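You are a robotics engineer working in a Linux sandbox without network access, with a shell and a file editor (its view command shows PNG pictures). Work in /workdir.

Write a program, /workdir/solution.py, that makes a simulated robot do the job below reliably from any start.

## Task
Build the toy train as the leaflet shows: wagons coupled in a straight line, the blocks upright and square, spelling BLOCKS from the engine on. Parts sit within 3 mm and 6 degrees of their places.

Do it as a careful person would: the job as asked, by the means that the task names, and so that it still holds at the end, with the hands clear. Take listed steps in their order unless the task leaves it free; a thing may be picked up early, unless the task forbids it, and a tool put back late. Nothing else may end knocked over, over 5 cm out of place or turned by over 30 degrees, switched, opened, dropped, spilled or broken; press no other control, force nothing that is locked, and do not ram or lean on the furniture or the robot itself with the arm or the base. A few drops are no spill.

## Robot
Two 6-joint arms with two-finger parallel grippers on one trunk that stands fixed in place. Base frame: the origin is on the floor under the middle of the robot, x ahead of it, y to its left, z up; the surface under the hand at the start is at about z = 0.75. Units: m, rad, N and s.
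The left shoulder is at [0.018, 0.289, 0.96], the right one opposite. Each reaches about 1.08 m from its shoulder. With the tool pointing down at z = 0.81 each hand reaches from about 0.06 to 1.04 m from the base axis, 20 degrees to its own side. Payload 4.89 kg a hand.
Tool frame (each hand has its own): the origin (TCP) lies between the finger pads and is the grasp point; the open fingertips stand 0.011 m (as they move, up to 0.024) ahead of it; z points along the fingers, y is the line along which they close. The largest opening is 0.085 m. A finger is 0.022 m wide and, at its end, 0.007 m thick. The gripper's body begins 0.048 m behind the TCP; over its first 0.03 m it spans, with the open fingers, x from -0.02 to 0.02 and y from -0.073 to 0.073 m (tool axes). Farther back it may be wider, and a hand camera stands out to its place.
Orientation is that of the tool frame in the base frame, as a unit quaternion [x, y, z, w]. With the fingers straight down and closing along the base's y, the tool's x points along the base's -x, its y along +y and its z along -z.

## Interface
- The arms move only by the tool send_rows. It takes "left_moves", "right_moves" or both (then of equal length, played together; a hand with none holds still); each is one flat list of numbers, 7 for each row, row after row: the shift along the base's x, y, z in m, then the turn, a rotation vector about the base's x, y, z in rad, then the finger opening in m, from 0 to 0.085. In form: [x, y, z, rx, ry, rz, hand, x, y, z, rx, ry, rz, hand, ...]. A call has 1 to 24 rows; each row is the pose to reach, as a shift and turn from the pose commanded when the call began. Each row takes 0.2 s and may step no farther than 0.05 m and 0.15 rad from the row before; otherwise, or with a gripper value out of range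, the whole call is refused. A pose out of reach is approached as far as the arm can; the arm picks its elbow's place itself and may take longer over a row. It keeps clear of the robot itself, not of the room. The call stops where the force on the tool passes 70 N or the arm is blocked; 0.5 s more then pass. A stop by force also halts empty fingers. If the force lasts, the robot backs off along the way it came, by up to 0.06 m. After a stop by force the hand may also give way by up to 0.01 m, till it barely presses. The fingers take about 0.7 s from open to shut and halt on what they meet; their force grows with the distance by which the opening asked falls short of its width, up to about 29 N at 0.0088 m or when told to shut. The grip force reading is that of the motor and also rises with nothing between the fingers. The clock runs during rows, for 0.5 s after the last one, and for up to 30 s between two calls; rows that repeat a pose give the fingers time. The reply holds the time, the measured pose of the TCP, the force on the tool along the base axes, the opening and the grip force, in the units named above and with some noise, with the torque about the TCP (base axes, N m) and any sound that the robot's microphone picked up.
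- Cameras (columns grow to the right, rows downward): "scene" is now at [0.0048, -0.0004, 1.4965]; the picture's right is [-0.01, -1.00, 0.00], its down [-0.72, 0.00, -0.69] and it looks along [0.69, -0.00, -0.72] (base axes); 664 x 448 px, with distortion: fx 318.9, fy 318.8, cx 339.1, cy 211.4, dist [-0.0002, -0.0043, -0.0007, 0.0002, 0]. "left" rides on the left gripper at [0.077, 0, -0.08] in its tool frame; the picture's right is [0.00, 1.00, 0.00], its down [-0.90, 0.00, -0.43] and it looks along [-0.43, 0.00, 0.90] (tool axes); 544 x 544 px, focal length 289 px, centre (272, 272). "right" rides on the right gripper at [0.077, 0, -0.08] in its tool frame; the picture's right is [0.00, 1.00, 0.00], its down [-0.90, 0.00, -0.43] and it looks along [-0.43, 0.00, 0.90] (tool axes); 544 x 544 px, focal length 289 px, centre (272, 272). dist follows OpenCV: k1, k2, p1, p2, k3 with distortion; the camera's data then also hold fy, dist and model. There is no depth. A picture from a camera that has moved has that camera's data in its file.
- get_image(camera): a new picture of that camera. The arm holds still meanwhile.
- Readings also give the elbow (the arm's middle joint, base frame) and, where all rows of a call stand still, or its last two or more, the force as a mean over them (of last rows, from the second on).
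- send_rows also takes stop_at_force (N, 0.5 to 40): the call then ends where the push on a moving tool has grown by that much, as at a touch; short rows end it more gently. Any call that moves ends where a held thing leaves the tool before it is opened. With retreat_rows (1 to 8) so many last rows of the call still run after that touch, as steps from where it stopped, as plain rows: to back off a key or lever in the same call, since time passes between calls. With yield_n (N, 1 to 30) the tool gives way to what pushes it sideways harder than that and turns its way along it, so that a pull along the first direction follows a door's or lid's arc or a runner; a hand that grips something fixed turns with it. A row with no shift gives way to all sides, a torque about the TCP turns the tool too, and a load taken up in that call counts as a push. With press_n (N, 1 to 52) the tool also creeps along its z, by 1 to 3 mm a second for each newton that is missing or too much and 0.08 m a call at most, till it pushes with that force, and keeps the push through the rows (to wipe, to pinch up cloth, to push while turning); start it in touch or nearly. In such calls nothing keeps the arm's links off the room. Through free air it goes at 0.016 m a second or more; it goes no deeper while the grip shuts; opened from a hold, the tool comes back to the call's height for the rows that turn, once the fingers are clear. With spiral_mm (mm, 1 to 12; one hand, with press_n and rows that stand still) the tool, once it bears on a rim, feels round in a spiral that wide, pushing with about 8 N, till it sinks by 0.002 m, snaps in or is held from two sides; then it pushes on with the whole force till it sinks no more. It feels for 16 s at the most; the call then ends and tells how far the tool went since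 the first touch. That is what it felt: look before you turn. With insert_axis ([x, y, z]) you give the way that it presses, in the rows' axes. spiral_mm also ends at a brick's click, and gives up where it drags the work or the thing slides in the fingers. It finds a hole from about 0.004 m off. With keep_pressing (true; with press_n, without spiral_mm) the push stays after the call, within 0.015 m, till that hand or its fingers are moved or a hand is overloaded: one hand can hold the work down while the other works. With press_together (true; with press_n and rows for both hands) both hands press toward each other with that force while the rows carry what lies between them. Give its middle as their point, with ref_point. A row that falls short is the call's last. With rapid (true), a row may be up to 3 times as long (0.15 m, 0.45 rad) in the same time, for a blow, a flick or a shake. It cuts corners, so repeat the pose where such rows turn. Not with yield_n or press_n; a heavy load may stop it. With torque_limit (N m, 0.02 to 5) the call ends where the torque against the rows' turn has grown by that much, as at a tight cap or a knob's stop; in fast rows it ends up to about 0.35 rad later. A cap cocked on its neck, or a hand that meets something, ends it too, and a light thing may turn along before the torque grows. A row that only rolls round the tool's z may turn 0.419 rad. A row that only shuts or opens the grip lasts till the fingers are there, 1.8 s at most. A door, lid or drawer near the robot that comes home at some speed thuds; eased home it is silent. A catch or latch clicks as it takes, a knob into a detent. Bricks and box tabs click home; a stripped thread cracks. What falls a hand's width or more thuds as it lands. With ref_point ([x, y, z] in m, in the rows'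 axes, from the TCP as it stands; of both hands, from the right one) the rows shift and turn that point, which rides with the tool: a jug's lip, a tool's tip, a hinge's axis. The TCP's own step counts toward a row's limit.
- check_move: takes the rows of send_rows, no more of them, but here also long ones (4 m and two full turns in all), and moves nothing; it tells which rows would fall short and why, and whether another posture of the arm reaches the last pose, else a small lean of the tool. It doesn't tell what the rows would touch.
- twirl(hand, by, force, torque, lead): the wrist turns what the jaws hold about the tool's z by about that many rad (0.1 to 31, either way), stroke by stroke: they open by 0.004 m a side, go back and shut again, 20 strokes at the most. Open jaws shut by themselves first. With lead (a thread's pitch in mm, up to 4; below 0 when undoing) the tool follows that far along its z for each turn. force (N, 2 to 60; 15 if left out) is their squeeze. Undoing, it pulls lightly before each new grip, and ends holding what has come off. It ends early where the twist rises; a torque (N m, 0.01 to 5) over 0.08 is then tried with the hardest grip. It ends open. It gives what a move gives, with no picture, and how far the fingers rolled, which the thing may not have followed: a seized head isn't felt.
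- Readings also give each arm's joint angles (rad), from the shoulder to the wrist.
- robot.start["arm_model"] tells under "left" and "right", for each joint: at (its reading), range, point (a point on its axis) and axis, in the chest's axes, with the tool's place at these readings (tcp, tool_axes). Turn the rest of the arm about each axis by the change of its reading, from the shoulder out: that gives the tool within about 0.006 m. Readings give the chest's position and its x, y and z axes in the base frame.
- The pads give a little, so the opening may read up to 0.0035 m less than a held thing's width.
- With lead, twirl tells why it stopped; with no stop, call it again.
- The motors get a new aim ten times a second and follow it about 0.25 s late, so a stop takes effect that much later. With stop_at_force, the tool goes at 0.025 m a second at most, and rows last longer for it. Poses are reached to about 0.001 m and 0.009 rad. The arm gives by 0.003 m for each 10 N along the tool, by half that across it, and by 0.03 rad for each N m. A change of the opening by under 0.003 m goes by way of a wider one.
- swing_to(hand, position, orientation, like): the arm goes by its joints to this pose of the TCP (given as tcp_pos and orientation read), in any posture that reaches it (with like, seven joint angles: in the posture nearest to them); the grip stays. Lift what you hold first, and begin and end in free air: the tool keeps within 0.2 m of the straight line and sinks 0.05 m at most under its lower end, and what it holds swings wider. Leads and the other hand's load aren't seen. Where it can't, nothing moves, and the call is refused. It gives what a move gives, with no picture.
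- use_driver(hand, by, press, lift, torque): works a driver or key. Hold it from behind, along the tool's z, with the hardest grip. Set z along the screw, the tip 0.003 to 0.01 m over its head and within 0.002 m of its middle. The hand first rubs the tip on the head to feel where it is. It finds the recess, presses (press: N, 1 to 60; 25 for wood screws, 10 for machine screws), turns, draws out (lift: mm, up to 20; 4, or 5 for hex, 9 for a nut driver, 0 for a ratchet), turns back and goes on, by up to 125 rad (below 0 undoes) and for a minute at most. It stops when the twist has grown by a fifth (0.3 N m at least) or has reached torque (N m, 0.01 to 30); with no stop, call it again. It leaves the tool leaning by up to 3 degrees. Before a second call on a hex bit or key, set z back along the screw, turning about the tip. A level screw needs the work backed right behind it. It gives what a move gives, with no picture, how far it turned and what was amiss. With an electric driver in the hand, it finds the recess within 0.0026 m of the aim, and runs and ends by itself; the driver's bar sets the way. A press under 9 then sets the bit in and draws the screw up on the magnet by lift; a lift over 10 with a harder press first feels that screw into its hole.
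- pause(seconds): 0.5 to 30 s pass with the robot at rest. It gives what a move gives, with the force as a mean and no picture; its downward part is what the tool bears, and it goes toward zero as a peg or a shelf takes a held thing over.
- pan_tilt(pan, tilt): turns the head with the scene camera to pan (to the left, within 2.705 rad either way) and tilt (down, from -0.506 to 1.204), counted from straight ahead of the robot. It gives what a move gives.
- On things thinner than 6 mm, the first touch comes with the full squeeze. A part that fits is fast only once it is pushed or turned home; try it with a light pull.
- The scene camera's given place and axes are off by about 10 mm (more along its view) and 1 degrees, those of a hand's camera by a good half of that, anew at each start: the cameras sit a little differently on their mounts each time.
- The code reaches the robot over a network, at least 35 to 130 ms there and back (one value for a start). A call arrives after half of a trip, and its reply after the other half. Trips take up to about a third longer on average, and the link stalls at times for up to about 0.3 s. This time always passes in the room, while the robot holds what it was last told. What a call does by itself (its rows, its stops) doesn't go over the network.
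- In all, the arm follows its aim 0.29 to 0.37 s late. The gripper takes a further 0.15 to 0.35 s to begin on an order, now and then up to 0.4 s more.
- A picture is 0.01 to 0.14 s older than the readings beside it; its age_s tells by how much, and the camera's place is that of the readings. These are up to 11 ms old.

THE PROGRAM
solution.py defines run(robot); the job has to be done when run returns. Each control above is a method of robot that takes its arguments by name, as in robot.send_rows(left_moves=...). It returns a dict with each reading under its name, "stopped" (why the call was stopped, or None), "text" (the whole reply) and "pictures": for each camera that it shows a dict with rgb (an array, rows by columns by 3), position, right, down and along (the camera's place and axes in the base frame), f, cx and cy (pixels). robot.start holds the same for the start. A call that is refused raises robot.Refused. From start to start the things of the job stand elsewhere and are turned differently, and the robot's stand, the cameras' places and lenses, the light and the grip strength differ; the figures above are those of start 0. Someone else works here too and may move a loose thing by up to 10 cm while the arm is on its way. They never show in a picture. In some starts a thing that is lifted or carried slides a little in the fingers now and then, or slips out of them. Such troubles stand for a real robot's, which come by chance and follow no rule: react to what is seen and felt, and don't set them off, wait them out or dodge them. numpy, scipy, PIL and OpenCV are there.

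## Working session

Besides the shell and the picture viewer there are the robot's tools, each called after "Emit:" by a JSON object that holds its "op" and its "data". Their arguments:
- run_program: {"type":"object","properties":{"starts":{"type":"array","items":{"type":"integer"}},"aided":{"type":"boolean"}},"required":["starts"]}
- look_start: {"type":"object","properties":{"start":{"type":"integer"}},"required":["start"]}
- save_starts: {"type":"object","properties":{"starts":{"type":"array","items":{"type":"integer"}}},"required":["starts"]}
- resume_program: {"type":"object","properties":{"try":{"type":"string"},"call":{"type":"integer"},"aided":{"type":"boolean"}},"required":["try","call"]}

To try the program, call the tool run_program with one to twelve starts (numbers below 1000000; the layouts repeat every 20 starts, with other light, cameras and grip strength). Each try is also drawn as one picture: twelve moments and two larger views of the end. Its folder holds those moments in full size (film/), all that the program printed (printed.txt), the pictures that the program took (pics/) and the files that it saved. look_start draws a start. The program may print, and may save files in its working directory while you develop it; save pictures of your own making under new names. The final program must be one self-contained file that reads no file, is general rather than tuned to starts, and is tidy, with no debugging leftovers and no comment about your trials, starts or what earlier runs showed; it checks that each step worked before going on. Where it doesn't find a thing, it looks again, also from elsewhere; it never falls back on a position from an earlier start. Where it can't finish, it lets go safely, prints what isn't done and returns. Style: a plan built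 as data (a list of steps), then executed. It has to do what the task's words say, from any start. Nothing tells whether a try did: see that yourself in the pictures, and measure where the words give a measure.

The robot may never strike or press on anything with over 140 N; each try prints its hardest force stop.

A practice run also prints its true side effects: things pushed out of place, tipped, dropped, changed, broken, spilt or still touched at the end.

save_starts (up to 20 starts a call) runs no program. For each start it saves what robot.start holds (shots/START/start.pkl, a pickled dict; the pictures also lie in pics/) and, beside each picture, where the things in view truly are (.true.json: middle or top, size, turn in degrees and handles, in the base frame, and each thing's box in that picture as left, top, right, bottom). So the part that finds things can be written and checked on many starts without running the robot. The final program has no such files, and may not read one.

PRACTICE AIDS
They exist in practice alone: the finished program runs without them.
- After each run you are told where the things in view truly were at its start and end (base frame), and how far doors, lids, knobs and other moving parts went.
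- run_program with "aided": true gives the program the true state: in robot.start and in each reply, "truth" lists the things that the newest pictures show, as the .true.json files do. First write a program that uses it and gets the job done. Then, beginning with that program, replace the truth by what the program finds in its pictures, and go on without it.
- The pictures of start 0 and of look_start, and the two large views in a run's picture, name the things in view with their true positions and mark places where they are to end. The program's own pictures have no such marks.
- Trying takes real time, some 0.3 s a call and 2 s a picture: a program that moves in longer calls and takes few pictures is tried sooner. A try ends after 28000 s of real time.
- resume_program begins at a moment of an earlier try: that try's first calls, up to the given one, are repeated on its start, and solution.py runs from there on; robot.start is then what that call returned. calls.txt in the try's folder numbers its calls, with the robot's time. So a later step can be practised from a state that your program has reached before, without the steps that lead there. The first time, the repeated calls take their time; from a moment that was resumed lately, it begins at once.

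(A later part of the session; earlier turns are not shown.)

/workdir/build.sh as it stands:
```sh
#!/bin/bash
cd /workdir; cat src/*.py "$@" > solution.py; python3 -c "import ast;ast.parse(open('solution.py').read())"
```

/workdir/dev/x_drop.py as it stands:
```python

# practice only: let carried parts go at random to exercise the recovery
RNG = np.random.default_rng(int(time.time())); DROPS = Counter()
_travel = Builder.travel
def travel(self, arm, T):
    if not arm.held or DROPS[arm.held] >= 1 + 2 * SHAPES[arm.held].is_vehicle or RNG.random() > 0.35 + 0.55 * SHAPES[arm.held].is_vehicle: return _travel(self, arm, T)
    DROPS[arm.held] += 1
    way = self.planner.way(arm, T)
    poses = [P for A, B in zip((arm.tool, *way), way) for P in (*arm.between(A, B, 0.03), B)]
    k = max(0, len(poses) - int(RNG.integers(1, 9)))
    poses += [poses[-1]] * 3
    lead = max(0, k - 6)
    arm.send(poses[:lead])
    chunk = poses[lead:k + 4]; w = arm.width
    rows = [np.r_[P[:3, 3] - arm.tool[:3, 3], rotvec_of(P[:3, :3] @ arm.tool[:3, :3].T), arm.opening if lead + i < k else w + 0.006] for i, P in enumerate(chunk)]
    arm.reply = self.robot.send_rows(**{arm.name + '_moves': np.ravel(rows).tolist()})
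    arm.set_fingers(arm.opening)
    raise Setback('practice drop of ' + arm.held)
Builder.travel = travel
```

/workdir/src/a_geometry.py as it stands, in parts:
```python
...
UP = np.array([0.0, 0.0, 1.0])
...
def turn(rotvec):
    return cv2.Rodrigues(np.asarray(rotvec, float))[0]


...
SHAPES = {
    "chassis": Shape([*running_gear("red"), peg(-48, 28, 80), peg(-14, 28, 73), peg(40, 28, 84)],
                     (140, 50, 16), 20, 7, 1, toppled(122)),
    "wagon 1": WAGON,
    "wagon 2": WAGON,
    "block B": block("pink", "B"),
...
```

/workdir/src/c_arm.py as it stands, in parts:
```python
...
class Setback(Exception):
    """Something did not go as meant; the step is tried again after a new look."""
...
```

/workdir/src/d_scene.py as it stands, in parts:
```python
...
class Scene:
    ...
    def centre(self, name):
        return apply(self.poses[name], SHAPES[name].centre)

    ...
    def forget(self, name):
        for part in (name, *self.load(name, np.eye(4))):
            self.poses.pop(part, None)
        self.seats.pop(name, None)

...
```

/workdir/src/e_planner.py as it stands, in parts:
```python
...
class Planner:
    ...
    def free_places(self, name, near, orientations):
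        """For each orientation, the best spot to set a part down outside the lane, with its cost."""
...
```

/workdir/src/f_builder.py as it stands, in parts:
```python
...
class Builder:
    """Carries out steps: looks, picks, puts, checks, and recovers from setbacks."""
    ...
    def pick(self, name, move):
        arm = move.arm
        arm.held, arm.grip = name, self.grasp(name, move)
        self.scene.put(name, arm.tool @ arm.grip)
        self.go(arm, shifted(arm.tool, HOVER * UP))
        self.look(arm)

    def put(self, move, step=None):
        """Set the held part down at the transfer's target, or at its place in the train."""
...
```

Emit:
{"op": "run_program", "data": {"starts": [264,237,269,258,266,119]}}

```text
start 264: the program ran to its end; ended at 699 s after 351 calls; force stops 0; side effects: none; picture: runs/020_start264/film.png
truly, at the start (base frame, m): red-wheeled engine chassis middle [0.612, 0.178, 0.801], turned -90.0 degrees; train wagon middle [0.766, -0.017, 0.787], turned 111.0 degrees; train wagon middle [0.582, -0.097, 0.787], turned 40.0 degrees; black boiler middle [0.525, 0.176, 0.776], turned 137.0 degrees; red cab middle [0.668, 0.313, 0.782], turned 138.0 degrees; white roof middle [0.806, 0.222, 0.767], turned -162.0 degrees; grey funnel middle [0.825, 0.352, 0.775], turned -32.0 degrees; gold dome middle [0.656, 0.414, 0.77], turned 33.0 degrees; pink peg block middle [0.664, -0.218, 0.777], turned -90.0 degrees; orange peg block middle [0.659, -0.422, 0.777], turned 1.0 degrees; yellow peg block middle [0.459, -0.23, 0.777], turned 5.0 degrees; green peg block middle [0.465, 0.096, 0.777], turned -176.0 degrees; blue peg block middle [0.45, -0.305, 0.777], turned 75.0 degrees; purple peg block middle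 [0.682, -0.313, 0.777], turned -21.0 degrees; base tier front snap bead middle [0.666, 0.484, 0.967], slid to 0.0 (shut 0.0, open 0.004); base tier left door middle [0.557, 0.482, 0.871], turned to 0.0 degrees (shut 0.0, open 150.0)
truly, at the end (base frame, m): red-wheeled engine chassis middle [0.583, 0.178, 0.801], turned -90.0 degrees; train wagon middle [0.582, 0.021, 0.787], turned -90.0 degrees; train wagon middle [0.581, -0.152, 0.787], turned -90.0 degrees; black boiler middle [0.582, 0.221, 0.804], turned 90.0 degrees; red cab middle [0.583, 0.15, 0.81], turned 89.0 degrees; white roof middle [0.583, 0.151, 0.841], turned -90.0 degrees; grey funnel middle [0.583, 0.238, 0.837], turned -42.0 degrees; gold dome middle [0.583, 0.204, 0.832], turned -18.0 degrees; pink peg block middle [0.583, 0.065, 0.805], turned 0.0 degrees; orange peg block middle [0.583, 0.019, 0.805], turned 0.0 degrees; yellow peg block middle [0.583, -0.029, 0.805], turned 0.0 degrees; green peg block middle [0.581, -0.109, 0.805], turned 180.0 degrees; blue peg block middle [0.582, -0.156, 0.805], turned 90.0 degrees; purple peg block middle [0.581, -0.203, 0.805], turned 0.0 degrees; base tier left door middle [0.557, 0.482, 0.871], turned to 0.0 degrees (shut 0.0, open 150.0); base tier left side panel middle [0.431, 0.683, 0.872], turned to 90.0 degrees (shut 0.0, open 90.0)
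truly, parts that move: base tier front snap bead slides from 0 (shut) to 4 (open) mm: 0 at the start, 0 to 0 on the way, 0 at the end; base tier left door turns from 0 (shut) to 150 (open) degrees: 0 at the start, 0 to 0 on the way, 0 at the end; base tier door frame turns from 0 (shut) to 90 (open) degrees: 90 at the start, 90 to 90 on the way, 90 at the end; base tier left side panel turns from 0 (shut) to 90 (open) degrees: 90 at the start, 90 to 90 on the way, 90 at the end; base tier right door turns from 0 (shut) to 150 (open) degrees: 0 at the start, 0 to 0 on the way, 0 at the end
couple wagon 1: the wagon 2 slipped out of the fingers
couple wagon 1: the left arm stopped in row 1 (left hand): the held thing left the tool; the commanded pose is now the measured one
mount block B: the right arm stopped in row 9 (right hand): the held thing left the tool; the commanded pose is now the measured one
The train is built.

start 237: the program ran to its end; ended at 619 s after 314 calls; force stops 0; side effects: none; picture: runs/020_start237/film.png
truly, at the start (base frame, m): red-wheeled engine chassis middle [0.496, -0.036, 0.801], turned 102.0 degrees; train wagon middle [0.668, -0.044, 0.787], turned 79.0 degrees; train wagon middle [0.719, -0.35, 0.787], turned -174.0 degrees; black boiler middle [0.673, 0.107, 0.776], turned 39.0 degrees; red cab middle [0.546, 0.232, 0.782], turned 27.0 degrees; white roof middle [0.444, 0.228, 0.767], turned 178.0 degrees; grey funnel middle [0.571, 0.359, 0.775], turned 39.0 degrees; gold dome middle [0.659, 0.222, 0.77], turned -78.0 degrees; pink peg block middle [0.612, -0.255, 0.777], turned 89.0 degrees; orange peg block middle [0.508, -0.466, 0.777], turned -71.0 degrees; yellow peg block middle [0.438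, -0.305, 0.777], turned 166.0 degrees; green peg block middle [0.543, -0.165, 0.777], turned 27.0 degrees; blue peg block middle [0.437, -0.248, 0.777], turned 2.0 degrees; purple peg block middle [0.561, -0.333, 0.777], turned -171.0 degrees; base tier left door middle [0.581, 0.437, 0.871], turned to 0.0 degrees (shut 0.0, open 150.0); base tier door frame middle [0.69, 0.437, 0.846], turned to 90.0 degrees (shut 0.0, open 90.0)
truly, at the end (base frame, m): red-wheeled engine chassis middle [0.536, 0.174, 0.801], turned -91.0 degrees; train wagon middle [0.536, 0.016, 0.787], turned -90.0 degrees; train wagon middle [0.534, -0.156, 0.787], turned -90.0 degrees; black boiler middle [0.536, 0.217, 0.804], turned 89.0 degrees; red cab middle [0.537, 0.145, 0.81], turned 0.0 degrees; white roof middle [0.537, 0.147, 0.841], turned 179.0 degrees; grey funnel middle [0.536, 0.234, 0.837], turned -41.0 degrees; gold dome middle [0.536, 0.199, 0.832], turned -89.0 degrees; pink peg block middle [0.535, 0.06, 0.805], turned 89.0 degrees; orange peg block middle [0.535, 0.013, 0.805], turned -1.0 degrees; yellow peg block middle [0.535, -0.034, 0.805], turned 180.0 degrees; green peg block middle [0.533, -0.112, 0.805], turned -1.0 degrees; blue peg block middle [0.533, -0.159, 0.805], turned 0.0 degrees; purple peg block middle [0.533, -0.206, 0.805], turned 180.0 degrees; base tier left side panel middle [0.455, 0.638, 0.872], turned to 90.0 degrees (shut 0.0, open 90.0); base tier left door middle [0.581, 0.437, 0.871], turned to 0.0 degrees (shut 0.0, open 150.0)
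truly, parts that move: base tier left door turns from 0 (shut) to 150 (open) degrees: 0 at the start, 0 to 0 on the way, 0 at the end; base tier door frame turns from 0 (shut) to 90 (open) degrees: 90 at the start, 90 to 90 on the way, 90 at the end; base tier front snap bead slides from 0 (shut) to 4 (open) mm: 0 at the start, 0 to 0 on the way, 0 at the end; base tier left side panel turns from 0 (shut) to 90 (open) degrees: 90 at the start, 90 to 90 on the way, 90 at the end; base tier right door turns from 0 (shut) to 150 (open) degrees: 0 at the start, 0 to 0 on the way, 0 at the end
mount funnel: the fingers did not close on the funnel
The train is built.

start 269: the program ran to its end; ended at 608 s after 290 calls; force stops 0; side effects: none; picture: runs/020_start269/film.png
truly, at the start (base frame, m): red-wheeled engine chassis middle [0.697, 0.028, 0.801], turned -128.0 degrees; train wagon middle [0.833, 0.08, 0.787], turned 96.0 degrees; train wagon middle [0.845, -0.27, 0.787], turned -166.0 degrees; black boiler middle [0.697, 0.269, 0.776], turned -81.0 degrees; red cab middle [0.932, 0.362, 0.782], turned 49.0 degrees; white roof middle [0.806, 0.299, 0.767], turned 63.0 degrees; grey funnel middle [0.725, 0.478, 0.775], turned 144.0 degrees; gold dome middle [0.927, 0.246, 0.77], turned 2.0 degrees; pink peg block middle [0.622, -0.262, 0.777], turned -50.0 degrees; orange peg block middle [0.726, -0.156, 0.777], turned -43.0 degrees; yellow peg block middle [0.561, -0.394, 0.774], turned -100.0 degrees; green peg block middle [0.559, 0.309, 0.777], turned 113.0 degrees; blue peg block middle [0.662, -0.343, 0.777], turned -116.0 degrees; purple peg block middle [0.73, -0.404, 0.772], turned -76.0 degrees; base tier front snap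 bead middle [0.79, 0.539, 0.967], slid to 0.0 (shut 0.0, open 0.004); base tier left door middle [0.681, 0.537, 0.871], turned to 0.0 degrees (shut 0.0, open 150.0)
truly, at the end (base frame, m): red-wheeled engine chassis middle [0.592, 0.167, 0.801], turned -90.0 degrees; train wagon middle [0.591, 0.011, 0.787], turned -90.0 degrees; train wagon middle [0.59, -0.162, 0.787], turned -90.0 degrees; black boiler middle [0.592, 0.21, 0.804], turned -90.0 degrees; red cab middle [0.591, 0.138, 0.81], turned 0.0 degrees; white roof middle [0.591, 0.139, 0.841], turned 90.0 degrees; grey funnel middle [0.592, 0.227, 0.837], turned 125.0 degrees; gold dome middle [0.592, 0.193, 0.832], turned -74.0 degrees; pink peg block middle [0.591, 0.055, 0.805], turned 0.0 degrees; orange peg block middle [0.59, 0.008, 0.805], turned 0.0 degrees; yellow peg block middle [0.59, -0.04, 0.805], turned -91.0 degrees; green peg block middle [0.59, -0.118, 0.805], turned 91.0 degrees; blue peg block middle [0.59, -0.166, 0.805], turned -90.0 degrees; purple peg block middle [0.59, -0.212, 0.805], turned -91.0 degrees
truly, parts that move: base tier front snap bead slides from 0 (shut) to 4 (open) mm: 0 at the start, 0 to 0 on the way, 0 at the end; base tier left door turns from 0 (shut) to 150 (open) degrees: 0 at the start, 0 to 0 on the way, 0 at the end; base tier door frame turns from 0 (shut) to 90 (open) degrees: 90 at the start, 90 to 90 on the way, 90 at the end; base tier right door turns from 0 (shut) to 150 (open) degrees: 0 at the start, 0 to 0 on the way, 0 at the end
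mount boiler: the boiler slipped out of the fingers
mount boiler: the left arm stopped in row 1 (left hand): the held thing left the tool; the commanded pose is now the measured one
The train is built.

start 258: the program ran to its end; ended at 621 s after 313 calls; force stops 0; side effects: none; picture: runs/020_start258/film.png
truly, at the start (base frame, m): red-wheeled engine chassis middle [0.581, 0.169, 0.801], turned 99.0 degrees; train wagon middle [0.754, 0.107, 0.787], turned -90.0 degrees; train wagon middle [0.691, -0.14, 0.787], turned 9.0 degrees; black boiler middle [0.691, 0.399, 0.776], turned 74.0 degrees; red cab middle [0.476, 0.434, 0.782], turned -113.0 degrees; white roof middle [0.478, 0.357, 0.767], turned 4.0 degrees; grey funnel middle [0.487, 0.172, 0.775], turned 15.0 degrees; gold dome middle [0.486, 0.273, 0.77], turned 75.0 degrees; pink peg block middle [0.62, -0.321, 0.777], turned 149.0 degrees; orange peg block middle [0.488, -0.065, 0.777], turned -76.0 degrees; yellow peg block middle [0.562, -0.235, 0.777], turned 113.0 degrees; green peg block middle [0.81, 0.433, 0.777], turned 81.0 degrees; blue peg block middle [0.718, -0.335, 0.777], turned 76.0 degrees; purple peg block middle [0.482, -0.313, 0.777], turned 5.0 degrees; base tier left door middle [0.572, 0.525, 0.871], turned to 0.0 degrees (shut 0.0, open 150.0); base tier door frame middle [0.681, 0.523, 0.846], turned to 90.0 degrees (shut 0.0, open 90.0)
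truly, at the end (base frame, m): red-wheeled engine chassis middle [0.654, 0.177, 0.801], turned -91.0 degrees; train wagon middle [0.65, 0.02, 0.787], turned -91.0 degrees; train wagon middle [0.649, -0.153, 0.787], turned -91.0 degrees; black boiler middle [0.655, 0.219, 0.804], turned 90.0 degrees; red cab middle [0.655, 0.15, 0.81], turned 179.0 degrees; white roof middle [0.654, 0.149, 0.841], turned -1.0 degrees; grey funnel middle [0.655, 0.238, 0.837], turned 23.0 degrees; gold dome middle [0.655, 0.204, 0.832], turned 73.0 degrees; pink peg block middle [0.65, 0.063, 0.805], turned 179.0 degrees; orange peg block middle [0.651, 0.017, 0.805], turned -90.0 degrees; yellow peg block middle [0.65, -0.03, 0.805], turned 89.0 degrees; green peg block middle [0.649, -0.11, 0.805], turned 89.0 degrees; blue peg block middle [0.648, -0.156, 0.805], turned 90.0 degrees; purple peg block middle [0.649, -0.204, 0.805], turned -1.0 degrees; base tier left door middle [0.572, 0.525, 0.871], turned to 0.0 degrees (shut 0.0, open 150.0); base tier left side panel middle [0.45, 0.729, 0.872], turned to 90.0 degrees (shut 0.0, open 90.0)
truly, parts that move: base tier left door turns from 0 (shut) to 150 (open) degrees: 0 at the start, 0 to 0 on the way, 0 at the end; base tier door frame turns from 0 (shut) to 90 (open) degrees: 90 at the start, 90 to 90 on the way, 90 at the end; base tier front snap bead slides from 0 (shut) to 4 (open) mm: 0 at the start, 0 to 0 on the way, 0 at the end; base tier left side panel turns from 0 (shut) to 90 (open) degrees: 90 at the start, 90 to 90 on the way, 90 at the end; base tier right door turns from 0 (shut) to 150 (open) degrees: 0 at the start, 0 to 0 on the way, 0 at the end
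stand chassis: the chassis is not where it was
mount block K: the block K slipped out of the fingers
mount block K: the right arm stopped in row 1 (right hand): the held thing left the tool; the commanded pose is now the measured one
The train is built.

start 266: the program ran to its end; ended at 627 s after 321 calls; force stops 0; side effects: none; picture: runs/020_start266/film.png
truly, at the start (base frame, m): red-wheeled engine chassis middle [0.628, 0.119, 0.801], turned -179.0 degrees; train wagon middle [0.65, -0.14, 0.787], turned -88.0 degrees; train wagon middle [0.729, -0.366, 0.787], turned -154.0 degrees; black boiler middle [0.642, 0.356, 0.776], turned 33.0 degrees; red cab middle [0.763, 0.382, 0.782], turned 88.0 degrees; white roof middle [0.581, 0.204, 0.767], turned 30.0 degrees; grey funnel middle [0.564, 0.325, 0.775], turned -115.0 degrees; gold dome middle [0.465, 0.228, 0.77], turned -40.0 degrees; pink peg block middle [0.809, -0.257, 0.777], turned 178.0 degrees; orange peg block middle [0.623, -0.488, 0.775], turned -68.0 degrees; yellow peg block middle [0.545, -0.4, 0.777], turned 21.0 degrees; green peg block middle [0.556, -0.062, 0.777], turned -141.0 degrees; blue peg block middle [0.485, -0.498, 0.774], turned 157.0 degrees; purple peg block middle [0.514, -0.319, 0.777], turned 91.0 degrees; base tier left door middle [0.581, 0.437, 0.871], turned to 0.0 degrees (shut 0.0, open 150.0); base tier door frame middle [0.69, 0.437, 0.846], turned to 90.0 degrees (shut 0.0, open 90.0)
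truly, at the end (base frame, m): red-wheeled engine chassis middle [0.553, 0.167, 0.801], turned -90.0 degrees; train wagon middle [0.553, 0.009, 0.787], turned -90.0 degrees; train wagon middle [0.551, -0.163, 0.787], turned -90.0 degrees; black boiler middle [0.554, 0.21, 0.804], turned 90.0 degrees; red cab middle [0.552, 0.139, 0.81], turned 0.0 degrees; white roof middle [0.554, 0.139, 0.841], turned 0.0 degrees; grey funnel middle [0.554, 0.228, 0.837], turned -68.0 degrees; gold dome middle [0.553, 0.194, 0.832], turned -26.0 degrees; pink peg block middle [0.553, 0.054, 0.805], turned -91.0 degrees; orange peg block middle [0.552, 0.005, 0.805], turned -90.0 degrees; yellow peg block middle [0.553, -0.041, 0.805], turned 90.0 degrees; green peg block middle [0.552, -0.119, 0.805], turned -91.0 degrees; blue peg block middle [0.551, -0.165, 0.805], turned 180.0 degrees; purple peg block middle [0.551, -0.213, 0.805], turned 90.0 degrees; base tier left side panel middle [0.455, 0.638, 0.872], turned to 90.0 degrees (shut 0.0, open 90.0); base tier left door middle [0.581, 0.437, 0.871], turned to 0.0 degrees (shut 0.0, open 150.0)
truly, parts that move: base tier left door turns from 0 (shut) to 150 (open) degrees: 0 at the start, 0 to 0 on the way, 0 at the end; base tier door frame turns from 0 (shut) to 90 (open) degrees: 90 at the start, 90 to 90 on the way, 90 at the end; base tier front snap bead slides from 0 (shut) to 4 (open) mm: 0 at the start, 0 to 0 on the way, 0 at the end; base tier left side panel turns from 0 (shut) to 90 (open) degrees: 90 at the start, 90 to 90 on the way, 90 at the end; base tier right door turns from 0 (shut) to 150 (open) degrees: 0 at the start, 0 to 0 on the way, 0 at the end
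The train is built.

start 119: the program ran to its end; ended at 637 s after 327 calls; force stops 0; side effects: none; picture: runs/020_start119/film.png
truly, at the start (base frame, m): red-wheeled engine chassis middle [0.497, 0.429, 0.801], turned -54.0 degrees; train wagon middle [0.718, 0.122, 0.787], turned -65.0 degrees; train wagon middle [0.699, -0.255, 0.787], turned 93.0 degrees; black boiler middle [0.652, 0.487, 0.776], turned -107.0 degrees; red cab middle [0.522, 0.241, 0.782], turned -2.0 degrees; white roof middle [0.605, 0.28, 0.767], turned -80.0 degrees; grey funnel middle [0.681, 0.277, 0.775], turned -74.0 degrees; gold dome middle [0.73, 0.421, 0.77], turned 99.0 degrees; pink peg block middle [0.808, -0.111, 0.777], turned 96.0 degrees; orange peg block middle [0.522, 0.057, 0.777], turned 131.0 degrees; yellow peg block middle [0.606, -0.116, 0.777], turned -78.0 degrees; green peg block middle [0.592, -0.004, 0.777], turned 107.0 degrees; blue peg block middle [0.447, -0.369, 0.768], turned 108.0 degrees; purple peg block middle [0.684, -0.114, 0.777], turned -74.0 degrees; base tier front snap bead middle [0.69, 0.589, 0.967], slid to 0.0 (shut 0.0, open 0.004); base tier left door middle [0.581, 0.587, 0.871], turned to 0.0 degrees (shut 0.0, open 150.0)
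truly, at the end (base frame, m): red-wheeled engine chassis middle [0.51, 0.176, 0.801], turned -90.0 degrees; train wagon middle [0.511, 0.016, 0.787], turned -89.0 degrees; train wagon middle [0.512, -0.156, 0.787], turned -90.0 degrees; black boiler middle [0.509, 0.219, 0.804], turned -90.0 degrees; red cab middle [0.51, 0.147, 0.81], turned 0.0 degrees; white roof middle [0.511, 0.148, 0.841], turned -90.0 degrees; grey funnel middle [0.509, 0.236, 0.837], turned -86.0 degrees; gold dome middle [0.509, 0.202, 0.832], turned 93.0 degrees; pink peg block middle [0.51, 0.06, 0.805], turned -179.0 degrees; orange peg block middle [0.511, 0.013, 0.805], turned 91.0 degrees; yellow peg block middle [0.512, -0.034, 0.805], turned -89.0 degrees; green peg block middle [0.512, -0.112, 0.805], turned 90.0 degrees; blue peg block middle [0.512, -0.159, 0.805], turned 180.0 degrees; purple peg block middle [0.511, -0.207, 0.805], turned -89.0 degrees; base tier left door middle [0.581, 0.587, 0.871], turned to 0.0 degrees (shut 0.0, open 150.0); sponge middle [0.51, -0.57, 0.766]
truly, parts that move: base tier front snap bead slides from 0 (shut) to 4 (open) mm: 0 at the start, 0 to 0 on the way, 0 at the end; base tier left door turns from 0 (shut) to 150 (open) degrees: 0 at the start, 0 to 0 on the way, 0 at the end; base tier door frame turns from 0 (shut) to 90 (open) degrees: 90 at the start, 90 to 90 on the way, 90 at the end; base tier right door turns from 0 (shut) to 150 (open) degrees: 0 at the start, 0 to 0 on the way, 0 at the end
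stand chassis: the cab is not where it was
The train is built.
```

```bash
cd /workdir && cp -r src src_v4 && cat > dev/x_topple.py <<'EOF'

# practice only: lay each vehicle over once
TOPPLED = set()
_transfer = Builder.transfer
def transfer(self, step):
    name = step.part
    if not SHAPES[name].is_vehicle or name in TOPPLED or name not in self.scene.poses: return _transfer(self, step)
    TOPPLED.add(name); sh = SHAPES[name]; s = int(RNG.integers(2))
    for R in [sh.rests[s], sh.rests[2 + s]][:1 + (name != 'wagon 1')]:
        places = self.planner.free_places(name, self.scene.centre(name), [turn(k * np.pi / 4 * UP) @ R for k in range(8)])
        move = self.planner.transfer(name, self.scene.poses[name], places, {})
        if move is None or move.pick.in_the_way or move.put.in_the_way: break
        self.pick(name, move); self.put(move)
    self.scene.forget(name)
    raise Setback('practice topple of ' + name)
Builder.transfer = transfer
EOF
python3 - <<'EOF'
p='/workdir/dev/x_drop.py'; s=open(p).read()
a=s.index("    if not arm.held or DROPS"); b=s.index("\n",a)
s=s[:a]+"    if not arm.held or DROPS[arm.held] >= MOST[SHAPES[arm.held].symmetry] or RNG.random() > ODDS[SHAPES[arm.held].symmetry]: return _travel(self, arm, T)"+s[b:]
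s=s.replace("_travel = Builder.travel","MOST = {0: 2, 1: 0, 2: 1, 4: 1}; ODDS = {0: .9, 1: 0, 2: .3, 4: .1}\n_travel = Builder.travel")
open(p,'w').write(s)
EOF
./build.sh dev/x_log.py dev/x_drop.py dev/x_topple.py
```

```text
(no output)
```

Emit:
{"op": "run_program", "data": {"starts": [241,220,223,251]}}

```text
start 241: the program crashed; ended at 197 s after 73 calls; force stops 0; side effects: train dome is still touched; picture: runs/021_start241/film.png
truly, at the start (base frame, m): red-wheeled engine chassis middle [0.731, 0.002, 0.801], turned -83.0 degrees; train wagon middle [0.749, -0.386, 0.787], turned -13.0 degrees; train wagon middle [0.725, -0.258, 0.787], turned 1.0 degrees; black boiler middle [0.547, 0.06, 0.776], turned 154.0 degrees; red cab middle [0.64, 0.002, 0.782], turned 179.0 degrees; white roof middle [0.536, 0.261, 0.767], turned -76.0 degrees; grey funnel middle [0.916, -0.106, 0.775], turned -125.0 degrees; gold dome middle [0.688, 0.204, 0.77], turned -115.0 degrees; pink peg block middle [0.645, -0.184, 0.777], turned 88.0 degrees; orange peg block middle [0.727, -0.174, 0.777], turned 23.0 degrees; yellow peg block middle [0.56, -0.351, 0.777], turned 96.0 degrees; green peg block middle [0.87, 0.105, 0.777], turned 100.0 degrees; blue peg block middle [0.631, -0.087, 0.777], turned 65.0 degrees; purple peg block middle [0.548, -0.519, 0.772], turned -22.0 degrees; base tier left door middle [0.604, 0.429, 0.871], turned to 0.0 degrees (shut 0.0, open 150.0); base tier door frame middle [0.713, 0.425, 0.846], turned to 90.0 degrees (shut 0.0, open 90.0)
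truly, at the end (base frame, m): red-wheeled engine chassis middle [0.425, -0.035, 0.784], turned 1.0 degrees; train wagon middle [0.749, -0.386, 0.787], turned -13.0 degrees; train wagon middle [0.725, -0.258, 0.787], turned 1.0 degrees; black boiler middle [0.547, 0.06, 0.776], turned 154.0 degrees; red cab middle [0.64, 0.002, 0.782], turned 179.0 degrees; white roof middle [0.536, 0.261, 0.767], turned -76.0 degrees; grey funnel middle [0.916, -0.106, 0.775], turned -125.0 degrees; gold dome middle [0.686, 0.204, 0.891], turned -116.0 degrees; pink peg block middle [0.645, -0.184, 0.777], turned 88.0 degrees; orange peg block middle [0.727, -0.174, 0.777], turned 23.0 degrees; yellow peg block middle [0.56, -0.351, 0.777], turned 96.0 degrees; green peg block middle [0.87, 0.105, 0.777], turned 100.0 degrees; blue peg block middle [0.631, -0.087, 0.777], turned 65.0 degrees; purple peg block middle [0.548, -0.519, 0.772], turned -22.0 degrees; base tier door frame middle [0.713, 0.425, 0.846], turned to 90.0 degrees (shut 0.0, open 90.0); base tier left door middle [0.604, 0.429, 0.871], turned to 0.0 degrees (shut 0.0, open 150.0)
truly, parts that move: base tier left door turns from 0 (shut) to 150 (open) degrees: 0 at the start, 0 to 0 on the way, 0 at the end; base tier door frame turns from 0 (shut) to 90 (open) degrees: 90 at the start, 90 to 90 on the way, 90 at the end; base tier front snap bead slides from 0 (shut) to 4 (open) mm: 0 at the start, 0 to 0 on the way, 0 at the end; base tier left side panel turns from 0 (shut) to 90 (open) degrees: 90 at the start, 90 to 90 on the way, 90 at the end
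stand chassis: the chassis did not stay where it was put
Traceback (most recent call last):
  File "solution.py", line 1899, in run
    builder.carry_out(PLAN)
    ~~~~~~~~~~~~~~~~~^^^^^^
  File "solution.py", line 1867, in carry_out
    actions[step.action](step)
    ~~~~~~~~~~~~~~~~~~~~^^^^^^
  File "solution.py", line 1984, in transfer
    if not SHAPES[name].is_vehicle or name in TOPPLED or name not in self.scene.poses: return _transfer(self, step)
                                                                                              ~~~~~~~~~^^^^^^^^^^^^
  File "solution.py", line 1779, in transfer
    self.put(move, step if move.arrives else None)
    ~~~~~~~~^^^^^^^^^^^^^^^^^^^^^^^^^^^^^^^^^^^^^^
  File "solution.py", line 1919, in g
    r = f(self, *a, **k)
  File "solution.py", line 1667, in put
    self.travel(arm, tool_at(hover))
    ~~~~~~~~~~~^^^^^^^^^^^^^^^^^^^^^
  File "solution.py", line 1971, in travel
    arm.send(poses[:lead])
    ~~~~~~~~^^^^^^^^^^^^^^
  File "solution.py", line 1920, in g
    if after: after(self, r, c, *a, **k)
              ~~~~~^^^^^^^^^^^^^^^^^^^^^
  File "solution.py", line 1925, in _send
    e = np.linalg.norm((poses[-1] - s.tool)[:3, 3]) / MM
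                        ~~~~~^^^^
IndexError: list index out of range

During handling of the above exception, another exception occurred:

Traceback (most recent call last):
  File "solution.py", line 1956, in run
    try: _run(robot)
         ~~~~^^^^^^^
  File "solution.py", line 1903, in run
    builder.withdraw()
    ~~~~~~~~~~~~~~~~^^
  File "solution.py", line 1877, in withdraw
    self.free_hands()
    ~~~~~~~~~~~~~~~^^
  File "solution.py", line 1724, in free_hands
    self.set_aside(arm)
    ~~~~~~~~~~~~~~^^^^^
  File "solution.py", line 1707, in set_aside
    self.travel(arm, shifted(T @ hold, 0.06 * UP))
    ~~~~~~~~~~~^^^^^^^^^^^^^^^^^^^^^^^^^^^^^^^^^^^
  File "solution.py", line 1971, in travel
    arm.send(poses[:lead])
    ~~~~~~~~^^^^^^^^^^^^^^
  File "solution.py", line 1920, in g
    if after: after(self, r, c, *a, **k)
              ~~~~~^^^^^^^^^^^^^^^^^^^^^
  File "solution.py", line 1925, in _send
    e = np.linalg.norm((poses[-1] - s.tool)[:3, 3]) / MM
                        ~~~~~^^^^
IndexError: list index out of range

start 220: the program crashed; ended at 224 s after 84 calls; force stops 0; side effects: train funnel is still touched; picture: runs/021_start220/film.png
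truly, at the start (base frame, m): red-wheeled engine chassis middle [0.712, -0.109, 0.801], turned 33.0 degrees; train wagon middle [0.887, -0.002, 0.787], turned -90.0 degrees; train wagon middle [0.899, -0.221, 0.787], turned -64.0 degrees; black boiler middle [0.838, 0.387, 0.776], turned -86.0 degrees; red cab middle [0.719, 0.001, 0.782], turned 174.0 degrees; white roof middle [0.795, 0.099, 0.767], turned 146.0 degrees; grey funnel middle [0.682, 0.13, 0.775], turned -43.0 degrees; gold dome middle [0.6, 0.129, 0.77], turned 72.0 degrees; pink peg block middle [0.666, -0.45, 0.773], turned -40.0 degrees; orange peg block middle [0.819, -0.407, 0.777], turned 48.0 degrees; yellow peg block middle [0.578, -0.401, 0.774], turned -135.0 degrees; green peg block middle [0.7, 0.332, 0.777], turned -111.0 degrees; blue peg block middle [0.557, -0.254, 0.768], turned 80.0 degrees; purple peg block middle [0.739, -0.292, 0.777], turned 23.0 degrees; sponge middle [0.66, -0.67, 0.766]; blue work board middle [0.792, 0.01, 0.754], turned -90.0 degrees
truly, at the end (base frame, m): red-wheeled engine chassis middle [0.485, -0.109, 0.784], turned -1.0 degrees; train wagon middle [0.887, -0.002, 0.787], turned -90.0 degrees; train wagon middle [0.899, -0.221, 0.787], turned -64.0 degrees; black boiler middle [0.838, 0.387, 0.776], turned -86.0 degrees; red cab middle [0.719, 0.001, 0.782], turned 174.0 degrees; white roof middle [0.795, 0.099, 0.767], turned 146.0 degrees; grey funnel middle [0.716, 0.071, 0.893], turned -33.0 degrees; gold dome middle [0.6, 0.129, 0.77], turned 72.0 degrees; pink peg block middle [0.666, -0.45, 0.773], turned -40.0 degrees; orange peg block middle [0.819, -0.407, 0.777], turned 48.0 degrees; yellow peg block middle [0.578, -0.401, 0.774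], turned -135.0 degrees; green peg block middle [0.7, 0.332, 0.777], turned -111.0 degrees; blue peg block middle [0.557, -0.254, 0.768], turned 80.0 degrees; purple peg block middle [0.739, -0.292, 0.777], turned 23.0 degrees; blue work board middle [0.792, 0.01, 0.754], turned -90.0 degrees; toy train leaflet middle [1.108, 0.028, 0.883], turned -90.0 degrees
truly, parts that move: base tier left door turns from 0 (shut) to 150 (open) degrees: 0 at the start, 0 to 0 on the way, 0 at the end; base tier door frame turns from 0 (shut) to 90 (open) degrees: 90 at the start, 90 to 90 on the way, 90 at the end; base tier front snap bead slides from 0 (shut) to 4 (open) mm: 0 at the start, 0 to 0 on the way, 0 at the end; base tier left snap bead slides from 0 (shut) to 4 (open) mm: 0 at the start, 0 to 0 on the way, 0 at the end
it was put
stand chassis: the fingers did not close on the funnel
Traceback (most recent call last):
  File "solution.py", line 1899, in run
    builder.carry_out(PLAN)
    ~~~~~~~~~~~~~~~~~^^^^^^
  File "solution.py", line 1867, in carry_out
    actions[step.action](step)
    ~~~~~~~~~~~~~~~~~~~~^^^^^^
  File "solution.py", line 1984, in transfer
    if not SHAPES[name].is_vehicle or name in TOPPLED or name not in self.scene.poses: return _transfer(self, step)
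                                                                                              ~~~~~~~~~^^^^^^^^^^^^
  File "solution.py", line 1779, in transfer
    self.put(move, step if move.arrives else None)
    ~~~~~~~~^^^^^^^^^^^^^^^^^^^^^^^^^^^^^^^^^^^^^^
  File "solution.py", line 1919, in g
    r = f(self, *a, **k)
  File "solution.py", line 1667, in put
    self.travel(arm, tool_at(hover))
    ~~~~~~~~~~~^^^^^^^^^^^^^^^^^^^^^
  File "solution.py", line 1971, in travel
    arm.send(poses[:lead])
    ~~~~~~~~^^^^^^^^^^^^^^
  File "solution.py", line 1920, in g
    if after: after(self, r, c, *a, **k)
              ~~~~~^^^^^^^^^^^^^^^^^^^^^
  File "solution.py", line 1925, in _send
    e = np.linalg.norm((poses[-1] - s.tool)[:3, 3]) / MM
                        ~~~~~^^^^
IndexError: list index out of range

During handling of the above exception, another exception occurred:

Traceback (most recent call last):
  File "solution.py", line 1956, in run
    try: _run(robot)
         ~~~~^^^^^^^
  File "solution.py", line 1903, in run
    builder.withdraw()
    ~~~~~~~~~~~~~~~~^^
  File "solution.py", line 1877, in withdraw
    self.free_hands()
    ~~~~~~~~~~~~~~~^^
  File "solution.py", line 1724, in free_hands
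    self.set_aside(arm)
    ~~~~~~~~~~~~~~^^^^^
  File "solution.py", line 1707, in set_aside
    self.travel(arm, shifted(T @ hold, 0.06 * UP))
    ~~~~~~~~~~~^^^^^^^^^^^^^^^^^^^^^^^^^^^^^^^^^^^
  File "solution.py", line 1971, in travel
    arm.send(poses[:lead])
    ~~~~~~~~^^^^^^^^^^^^^^
  File "solution.py", line 1920, in g
    if after: after(self, r, c, *a, **k)
              ~~~~~^^^^^^^^^^^^^^^^^^^^^
  File "solution.py", line 1925, in _send
    e = np.linalg.norm((poses[-1] - s.tool)[:3, 3]) / MM
                        ~~~~~^^^^
IndexError: list index out of range

start 223: the program ran to its end; ended at 652 s after 251 calls; force stops 0; side effects: none; picture: runs/021_start223/film.png
truly, at the start (base frame, m): red-wheeled engine chassis middle [0.806, 0.22, 0.801], turned 0.0 degrees; train wagon middle [0.842, -0.089, 0.787], turned -24.0 degrees; train wagon middle [0.847, -0.44, 0.786], turned -95.0 degrees; black boiler middle [0.665, 0.282, 0.776], turned -109.0 degrees; red cab middle [0.665, 0.146, 0.782], turned -127.0 degrees; white roof middle [0.833, 0.315, 0.767], turned 104.0 degrees; grey funnel middle [0.917, 0.041, 0.775], turned -23.0 degrees; gold dome middle [0.741, 0.323, 0.77], turned -116.0 degrees; pink peg block middle [0.736, -0.201, 0.777], turned 65.0 degrees; orange peg block middle [0.64, -0.058, 0.777], turned -178.0 degrees; yellow peg block middle [0.82, -0.232, 0.777], turned 114.0 degrees; green peg block middle [0.949, 0.323, 0.777], turned -33.0 degrees; blue peg block middle [0.909, -0.298, 0.777], turned -114.0 degrees; purple peg block middle [0.685, -0.567, 0.768], turned 38.0 degrees; base tier left door middle [0.731, 0.437, 0.871], turned to 0.0 degrees (shut 0.0, open 150.0); base tier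 door frame middle [0.84, 0.437, 0.846], turned to 90.0 degrees (shut 0.0, open 90.0)
truly, at the end (base frame, m): red-wheeled engine chassis middle [0.511, -0.001, 0.775], turned -46.0 degrees; train wagon middle [0.842, -0.089, 0.787], turned -24.0 degrees; train wagon middle [0.847, -0.44, 0.786], turned -95.0 degrees; black boiler middle [0.665, 0.282, 0.776], turned -109.0 degrees; red cab middle [0.665, 0.146, 0.782], turned -127.0 degrees; white roof middle [0.833, 0.315, 0.767], turned 104.0 degrees; grey funnel middle [0.917, 0.041, 0.775], turned -23.0 degrees; gold dome middle [0.741, 0.323, 0.77], turned -116.0 degrees; pink peg block middle [0.736, -0.201, 0.777], turned 65.0 degrees; orange peg block middle [0.726, -0.305, 0.777], turned -180.0 degrees; yellow peg block middle [0.82, -0.232, 0.777], turned 114.0 degrees; green peg block middle [0.949, 0.323, 0.777], turned -33.0 degrees; blue peg block middle [0.909, -0.298, 0.777], turned -114.0 degrees; purple peg block middle [0.685, -0.567, 0.768], turned 38.0 degrees
truly, parts that move: base tier left door turns from 0 (shut) to 150 (open) degrees: 0 at the start, 0 to 0 on the way, 0 at the end; base tier door frame turns from 0 (shut) to 90 (open) degrees: 90 at the start, 90 to 90 on the way, 90 at the end; base tier front snap bead slides from 0 (shut) to 4 (open) mm: 0 at the start, 0 to 0 on the way, 0 at the end
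stand chassis: practice topple of chassis
stand chassis: the right arm has no clear way
stand chassis: the right arm has no clear way
stand chassis: the right arm has no clear way
stand chassis: the right arm has no clear way
stand chassis: the right arm has no clear way
stand chassis: the right arm has no clear way
stand chassis: the right arm has no clear way
stand chassis: the right arm has no clear way
stand chassis: the right arm has no clear way
stand chassis: the right arm has no clear way
Giving up: too many tries to stand chassis
Not done: stand chassis, mount boiler, mount cab, mount funnel, mount dome, mount roof, couple wagon 1, couple wagon 2, mount block B, mount block L, mount block O, mount block C, mount block K, mount block S, inspect, straighten wagon 1, straighten wagon 2

start 251: the program crashed; ended at 369 s after 155 calls; force stops 0; side effects: train dome is still touched; picture: runs/021_start251/film.png
truly, at the start (base frame, m): red-wheeled engine chassis middle [0.762, 0.178, 0.801], turned -90.0 degrees; train wagon middle [0.936, -0.273, 0.787], turned 100.0 degrees; train wagon middle [0.656, -0.014, 0.787], turned -36.0 degrees; black boiler middle [0.937, 0.223, 0.776], turned -175.0 degrees; red cab middle [0.706, 0.436, 0.782], turned 179.0 degrees; white roof middle [0.785, 0.354, 0.767], turned 25.0 degrees; grey funnel middle [0.682, 0.282, 0.775], turned 63.0 degrees; gold dome middle [0.688, 0.204, 0.77], turned -125.0 degrees; pink peg block middle [0.878, -0.133, 0.777], turned 162.0 degrees; orange peg block middle [0.695, -0.426, 0.777], turned -153.0 degrees; yellow peg block middle [0.811, -0.097, 0.777], turned 20.0 degrees; green peg block middle [0.914, 0.119, 0.777], turned -54.0 degrees; blue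 peg block middle [0.779, -0.4, 0.777], turned 174.0 degrees; purple peg block middle [0.782, -0.231, 0.777], turned 140.0 degrees; base tier left door middle [0.731, 0.487, 0.871], turned to 0.0 degrees (shut 0.0, open 150.0); base tier door frame middle [0.84, 0.487, 0.846], turned to 90.0 degrees (shut 0.0, open 90.0)
truly, at the end (base frame, m): red-wheeled engine chassis middle [0.642, 0.078, 0.801], turned -90.0 degrees; train wagon middle [0.936, -0.273, 0.787], turned 100.0 degrees; train wagon middle [0.531, -0.012, 0.778], turned -90.0 degrees; black boiler middle [0.642, 0.121, 0.804], turned 90.0 degrees; red cab middle [0.642, 0.05, 0.81], turned 90.0 degrees; white roof middle [0.785, 0.354, 0.767], turned 25.0 degrees; grey funnel middle [0.641, 0.139, 0.837], turned 69.0 degrees; gold dome middle [0.689, 0.204, 0.892], turned -125.0 degrees; pink peg block middle [0.878, -0.133, 0.777], turned 162.0 degrees; orange peg block middle [0.695, -0.426, 0.777], turned -153.0 degrees; yellow peg block middle [0.811, -0.097, 0.777], turned 20.0 degrees; green peg block middle [0.914, 0.119, 0.777], turned -54.0 degrees; blue peg block middle [0.779, -0.4, 0.777], turned 174.0 degrees; purple peg block middle [0.782, -0.231, 0.777], turned 140.0 degrees; blue work board middle [0.792, 0.01, 0.754], turned -90.0 degrees; base tier left door middle [0.731, 0.487, 0.871], turned to 0.0 degrees (shut 0.0, open 150.0)
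truly, parts that move: base tier left door turns from 0 (shut) to 150 (open) degrees: 0 at the start, 0 to 0 on the way, 0 at the end; base tier door frame turns from 0 (shut) to 90 (open) degrees: 90 at the start, 90 to 90 on the way, 90 at the end; base tier front snap bead slides from 0 (shut) to 4 (open) mm: 0 at the start, 0 to 0 on the way, 0 at the end; base tier right door turns from 0 (shut) to 150 (open) degrees: 0 at the start, 0 to 0 on the way, 0 at the end
e left arm has no clear way
mount funnel: practice drop of funnel
Traceback (most recent call last):
  File "solution.py", line 1899, in run
    builder.carry_out(PLAN)
    ~~~~~~~~~~~~~~~~~^^^^^^
  File "solution.py", line 1867, in carry_out
    actions[step.action](step)
    ~~~~~~~~~~~~~~~~~~~~^^^^^^
  File "solution.py", line 1984, in transfer
    if not SHAPES[name].is_vehicle or name in TOPPLED or name not in self.scene.poses: return _transfer(self, step)
                                                                                              ~~~~~~~~~^^^^^^^^^^^^
  File "solution.py", line 1779, in transfer
    self.put(move, step if move.arrives else None)
    ~~~~~~~~^^^^^^^^^^^^^^^^^^^^^^^^^^^^^^^^^^^^^^
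  File "solution.py", line 1919, in g
    r = f(self, *a, **k)
  File "solution.py", line 1667, in put
    self.travel(arm, tool_at(hover))
    ~~~~~~~~~~~^^^^^^^^^^^^^^^^^^^^^
  File "solution.py", line 1971, in travel
    arm.send(poses[:lead])
    ~~~~~~~~^^^^^^^^^^^^^^
  File "solution.py", line 1920, in g
    if after: after(self, r, c, *a, **k)
              ~~~~~^^^^^^^^^^^^^^^^^^^^^
  File "solution.py", line 1925, in _send
    e = np.linalg.norm((poses[-1] - s.tool)[:3, 3]) / MM
                        ~~~~~^^^^
IndexError: list index out of range

During handling of the above exception, another exception occurred:

Traceback (most recent call last):
  File "solution.py", line 1956, in run
    try: _run(robot)
         ~~~~^^^^^^^
  File "solution.py", line 1903, in run
    builder.withdraw()
    ~~~~~~~~~~~~~~~~^^
  File "solution.py", line 1877, in withdraw
    self.free_hands()
    ~~~~~~~~~~~~~~~^^
  File "solution.py", line 1724, in free_hands
    self.set_aside(arm)
    ~~~~~~~~~~~~~~^^^^^
  File "solution.py", line 1707, in set_aside
    self.travel(arm, shifted(T @ hold, 0.06 * UP))
    ~~~~~~~~~~~^^^^^^^^^^^^^^^^^^^^^^^^^^^^^^^^^^^
  File "solution.py", line 1971, in travel
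    arm.send(poses[:lead])
    ~~~~~~~~^^^^^^^^^^^^^^
  File "solution.py", line 1920, in g
    if after: after(self, r, c, *a, **k)
              ~~~~~^^^^^^^^^^^^^^^^^^^^^
  File "solution.py", line 1925, in _send
    e = np.linalg.norm((poses[-1] - s.tool)[:3, 3]) / MM
                        ~~~~~^^^^
IndexError: list index out of range
```

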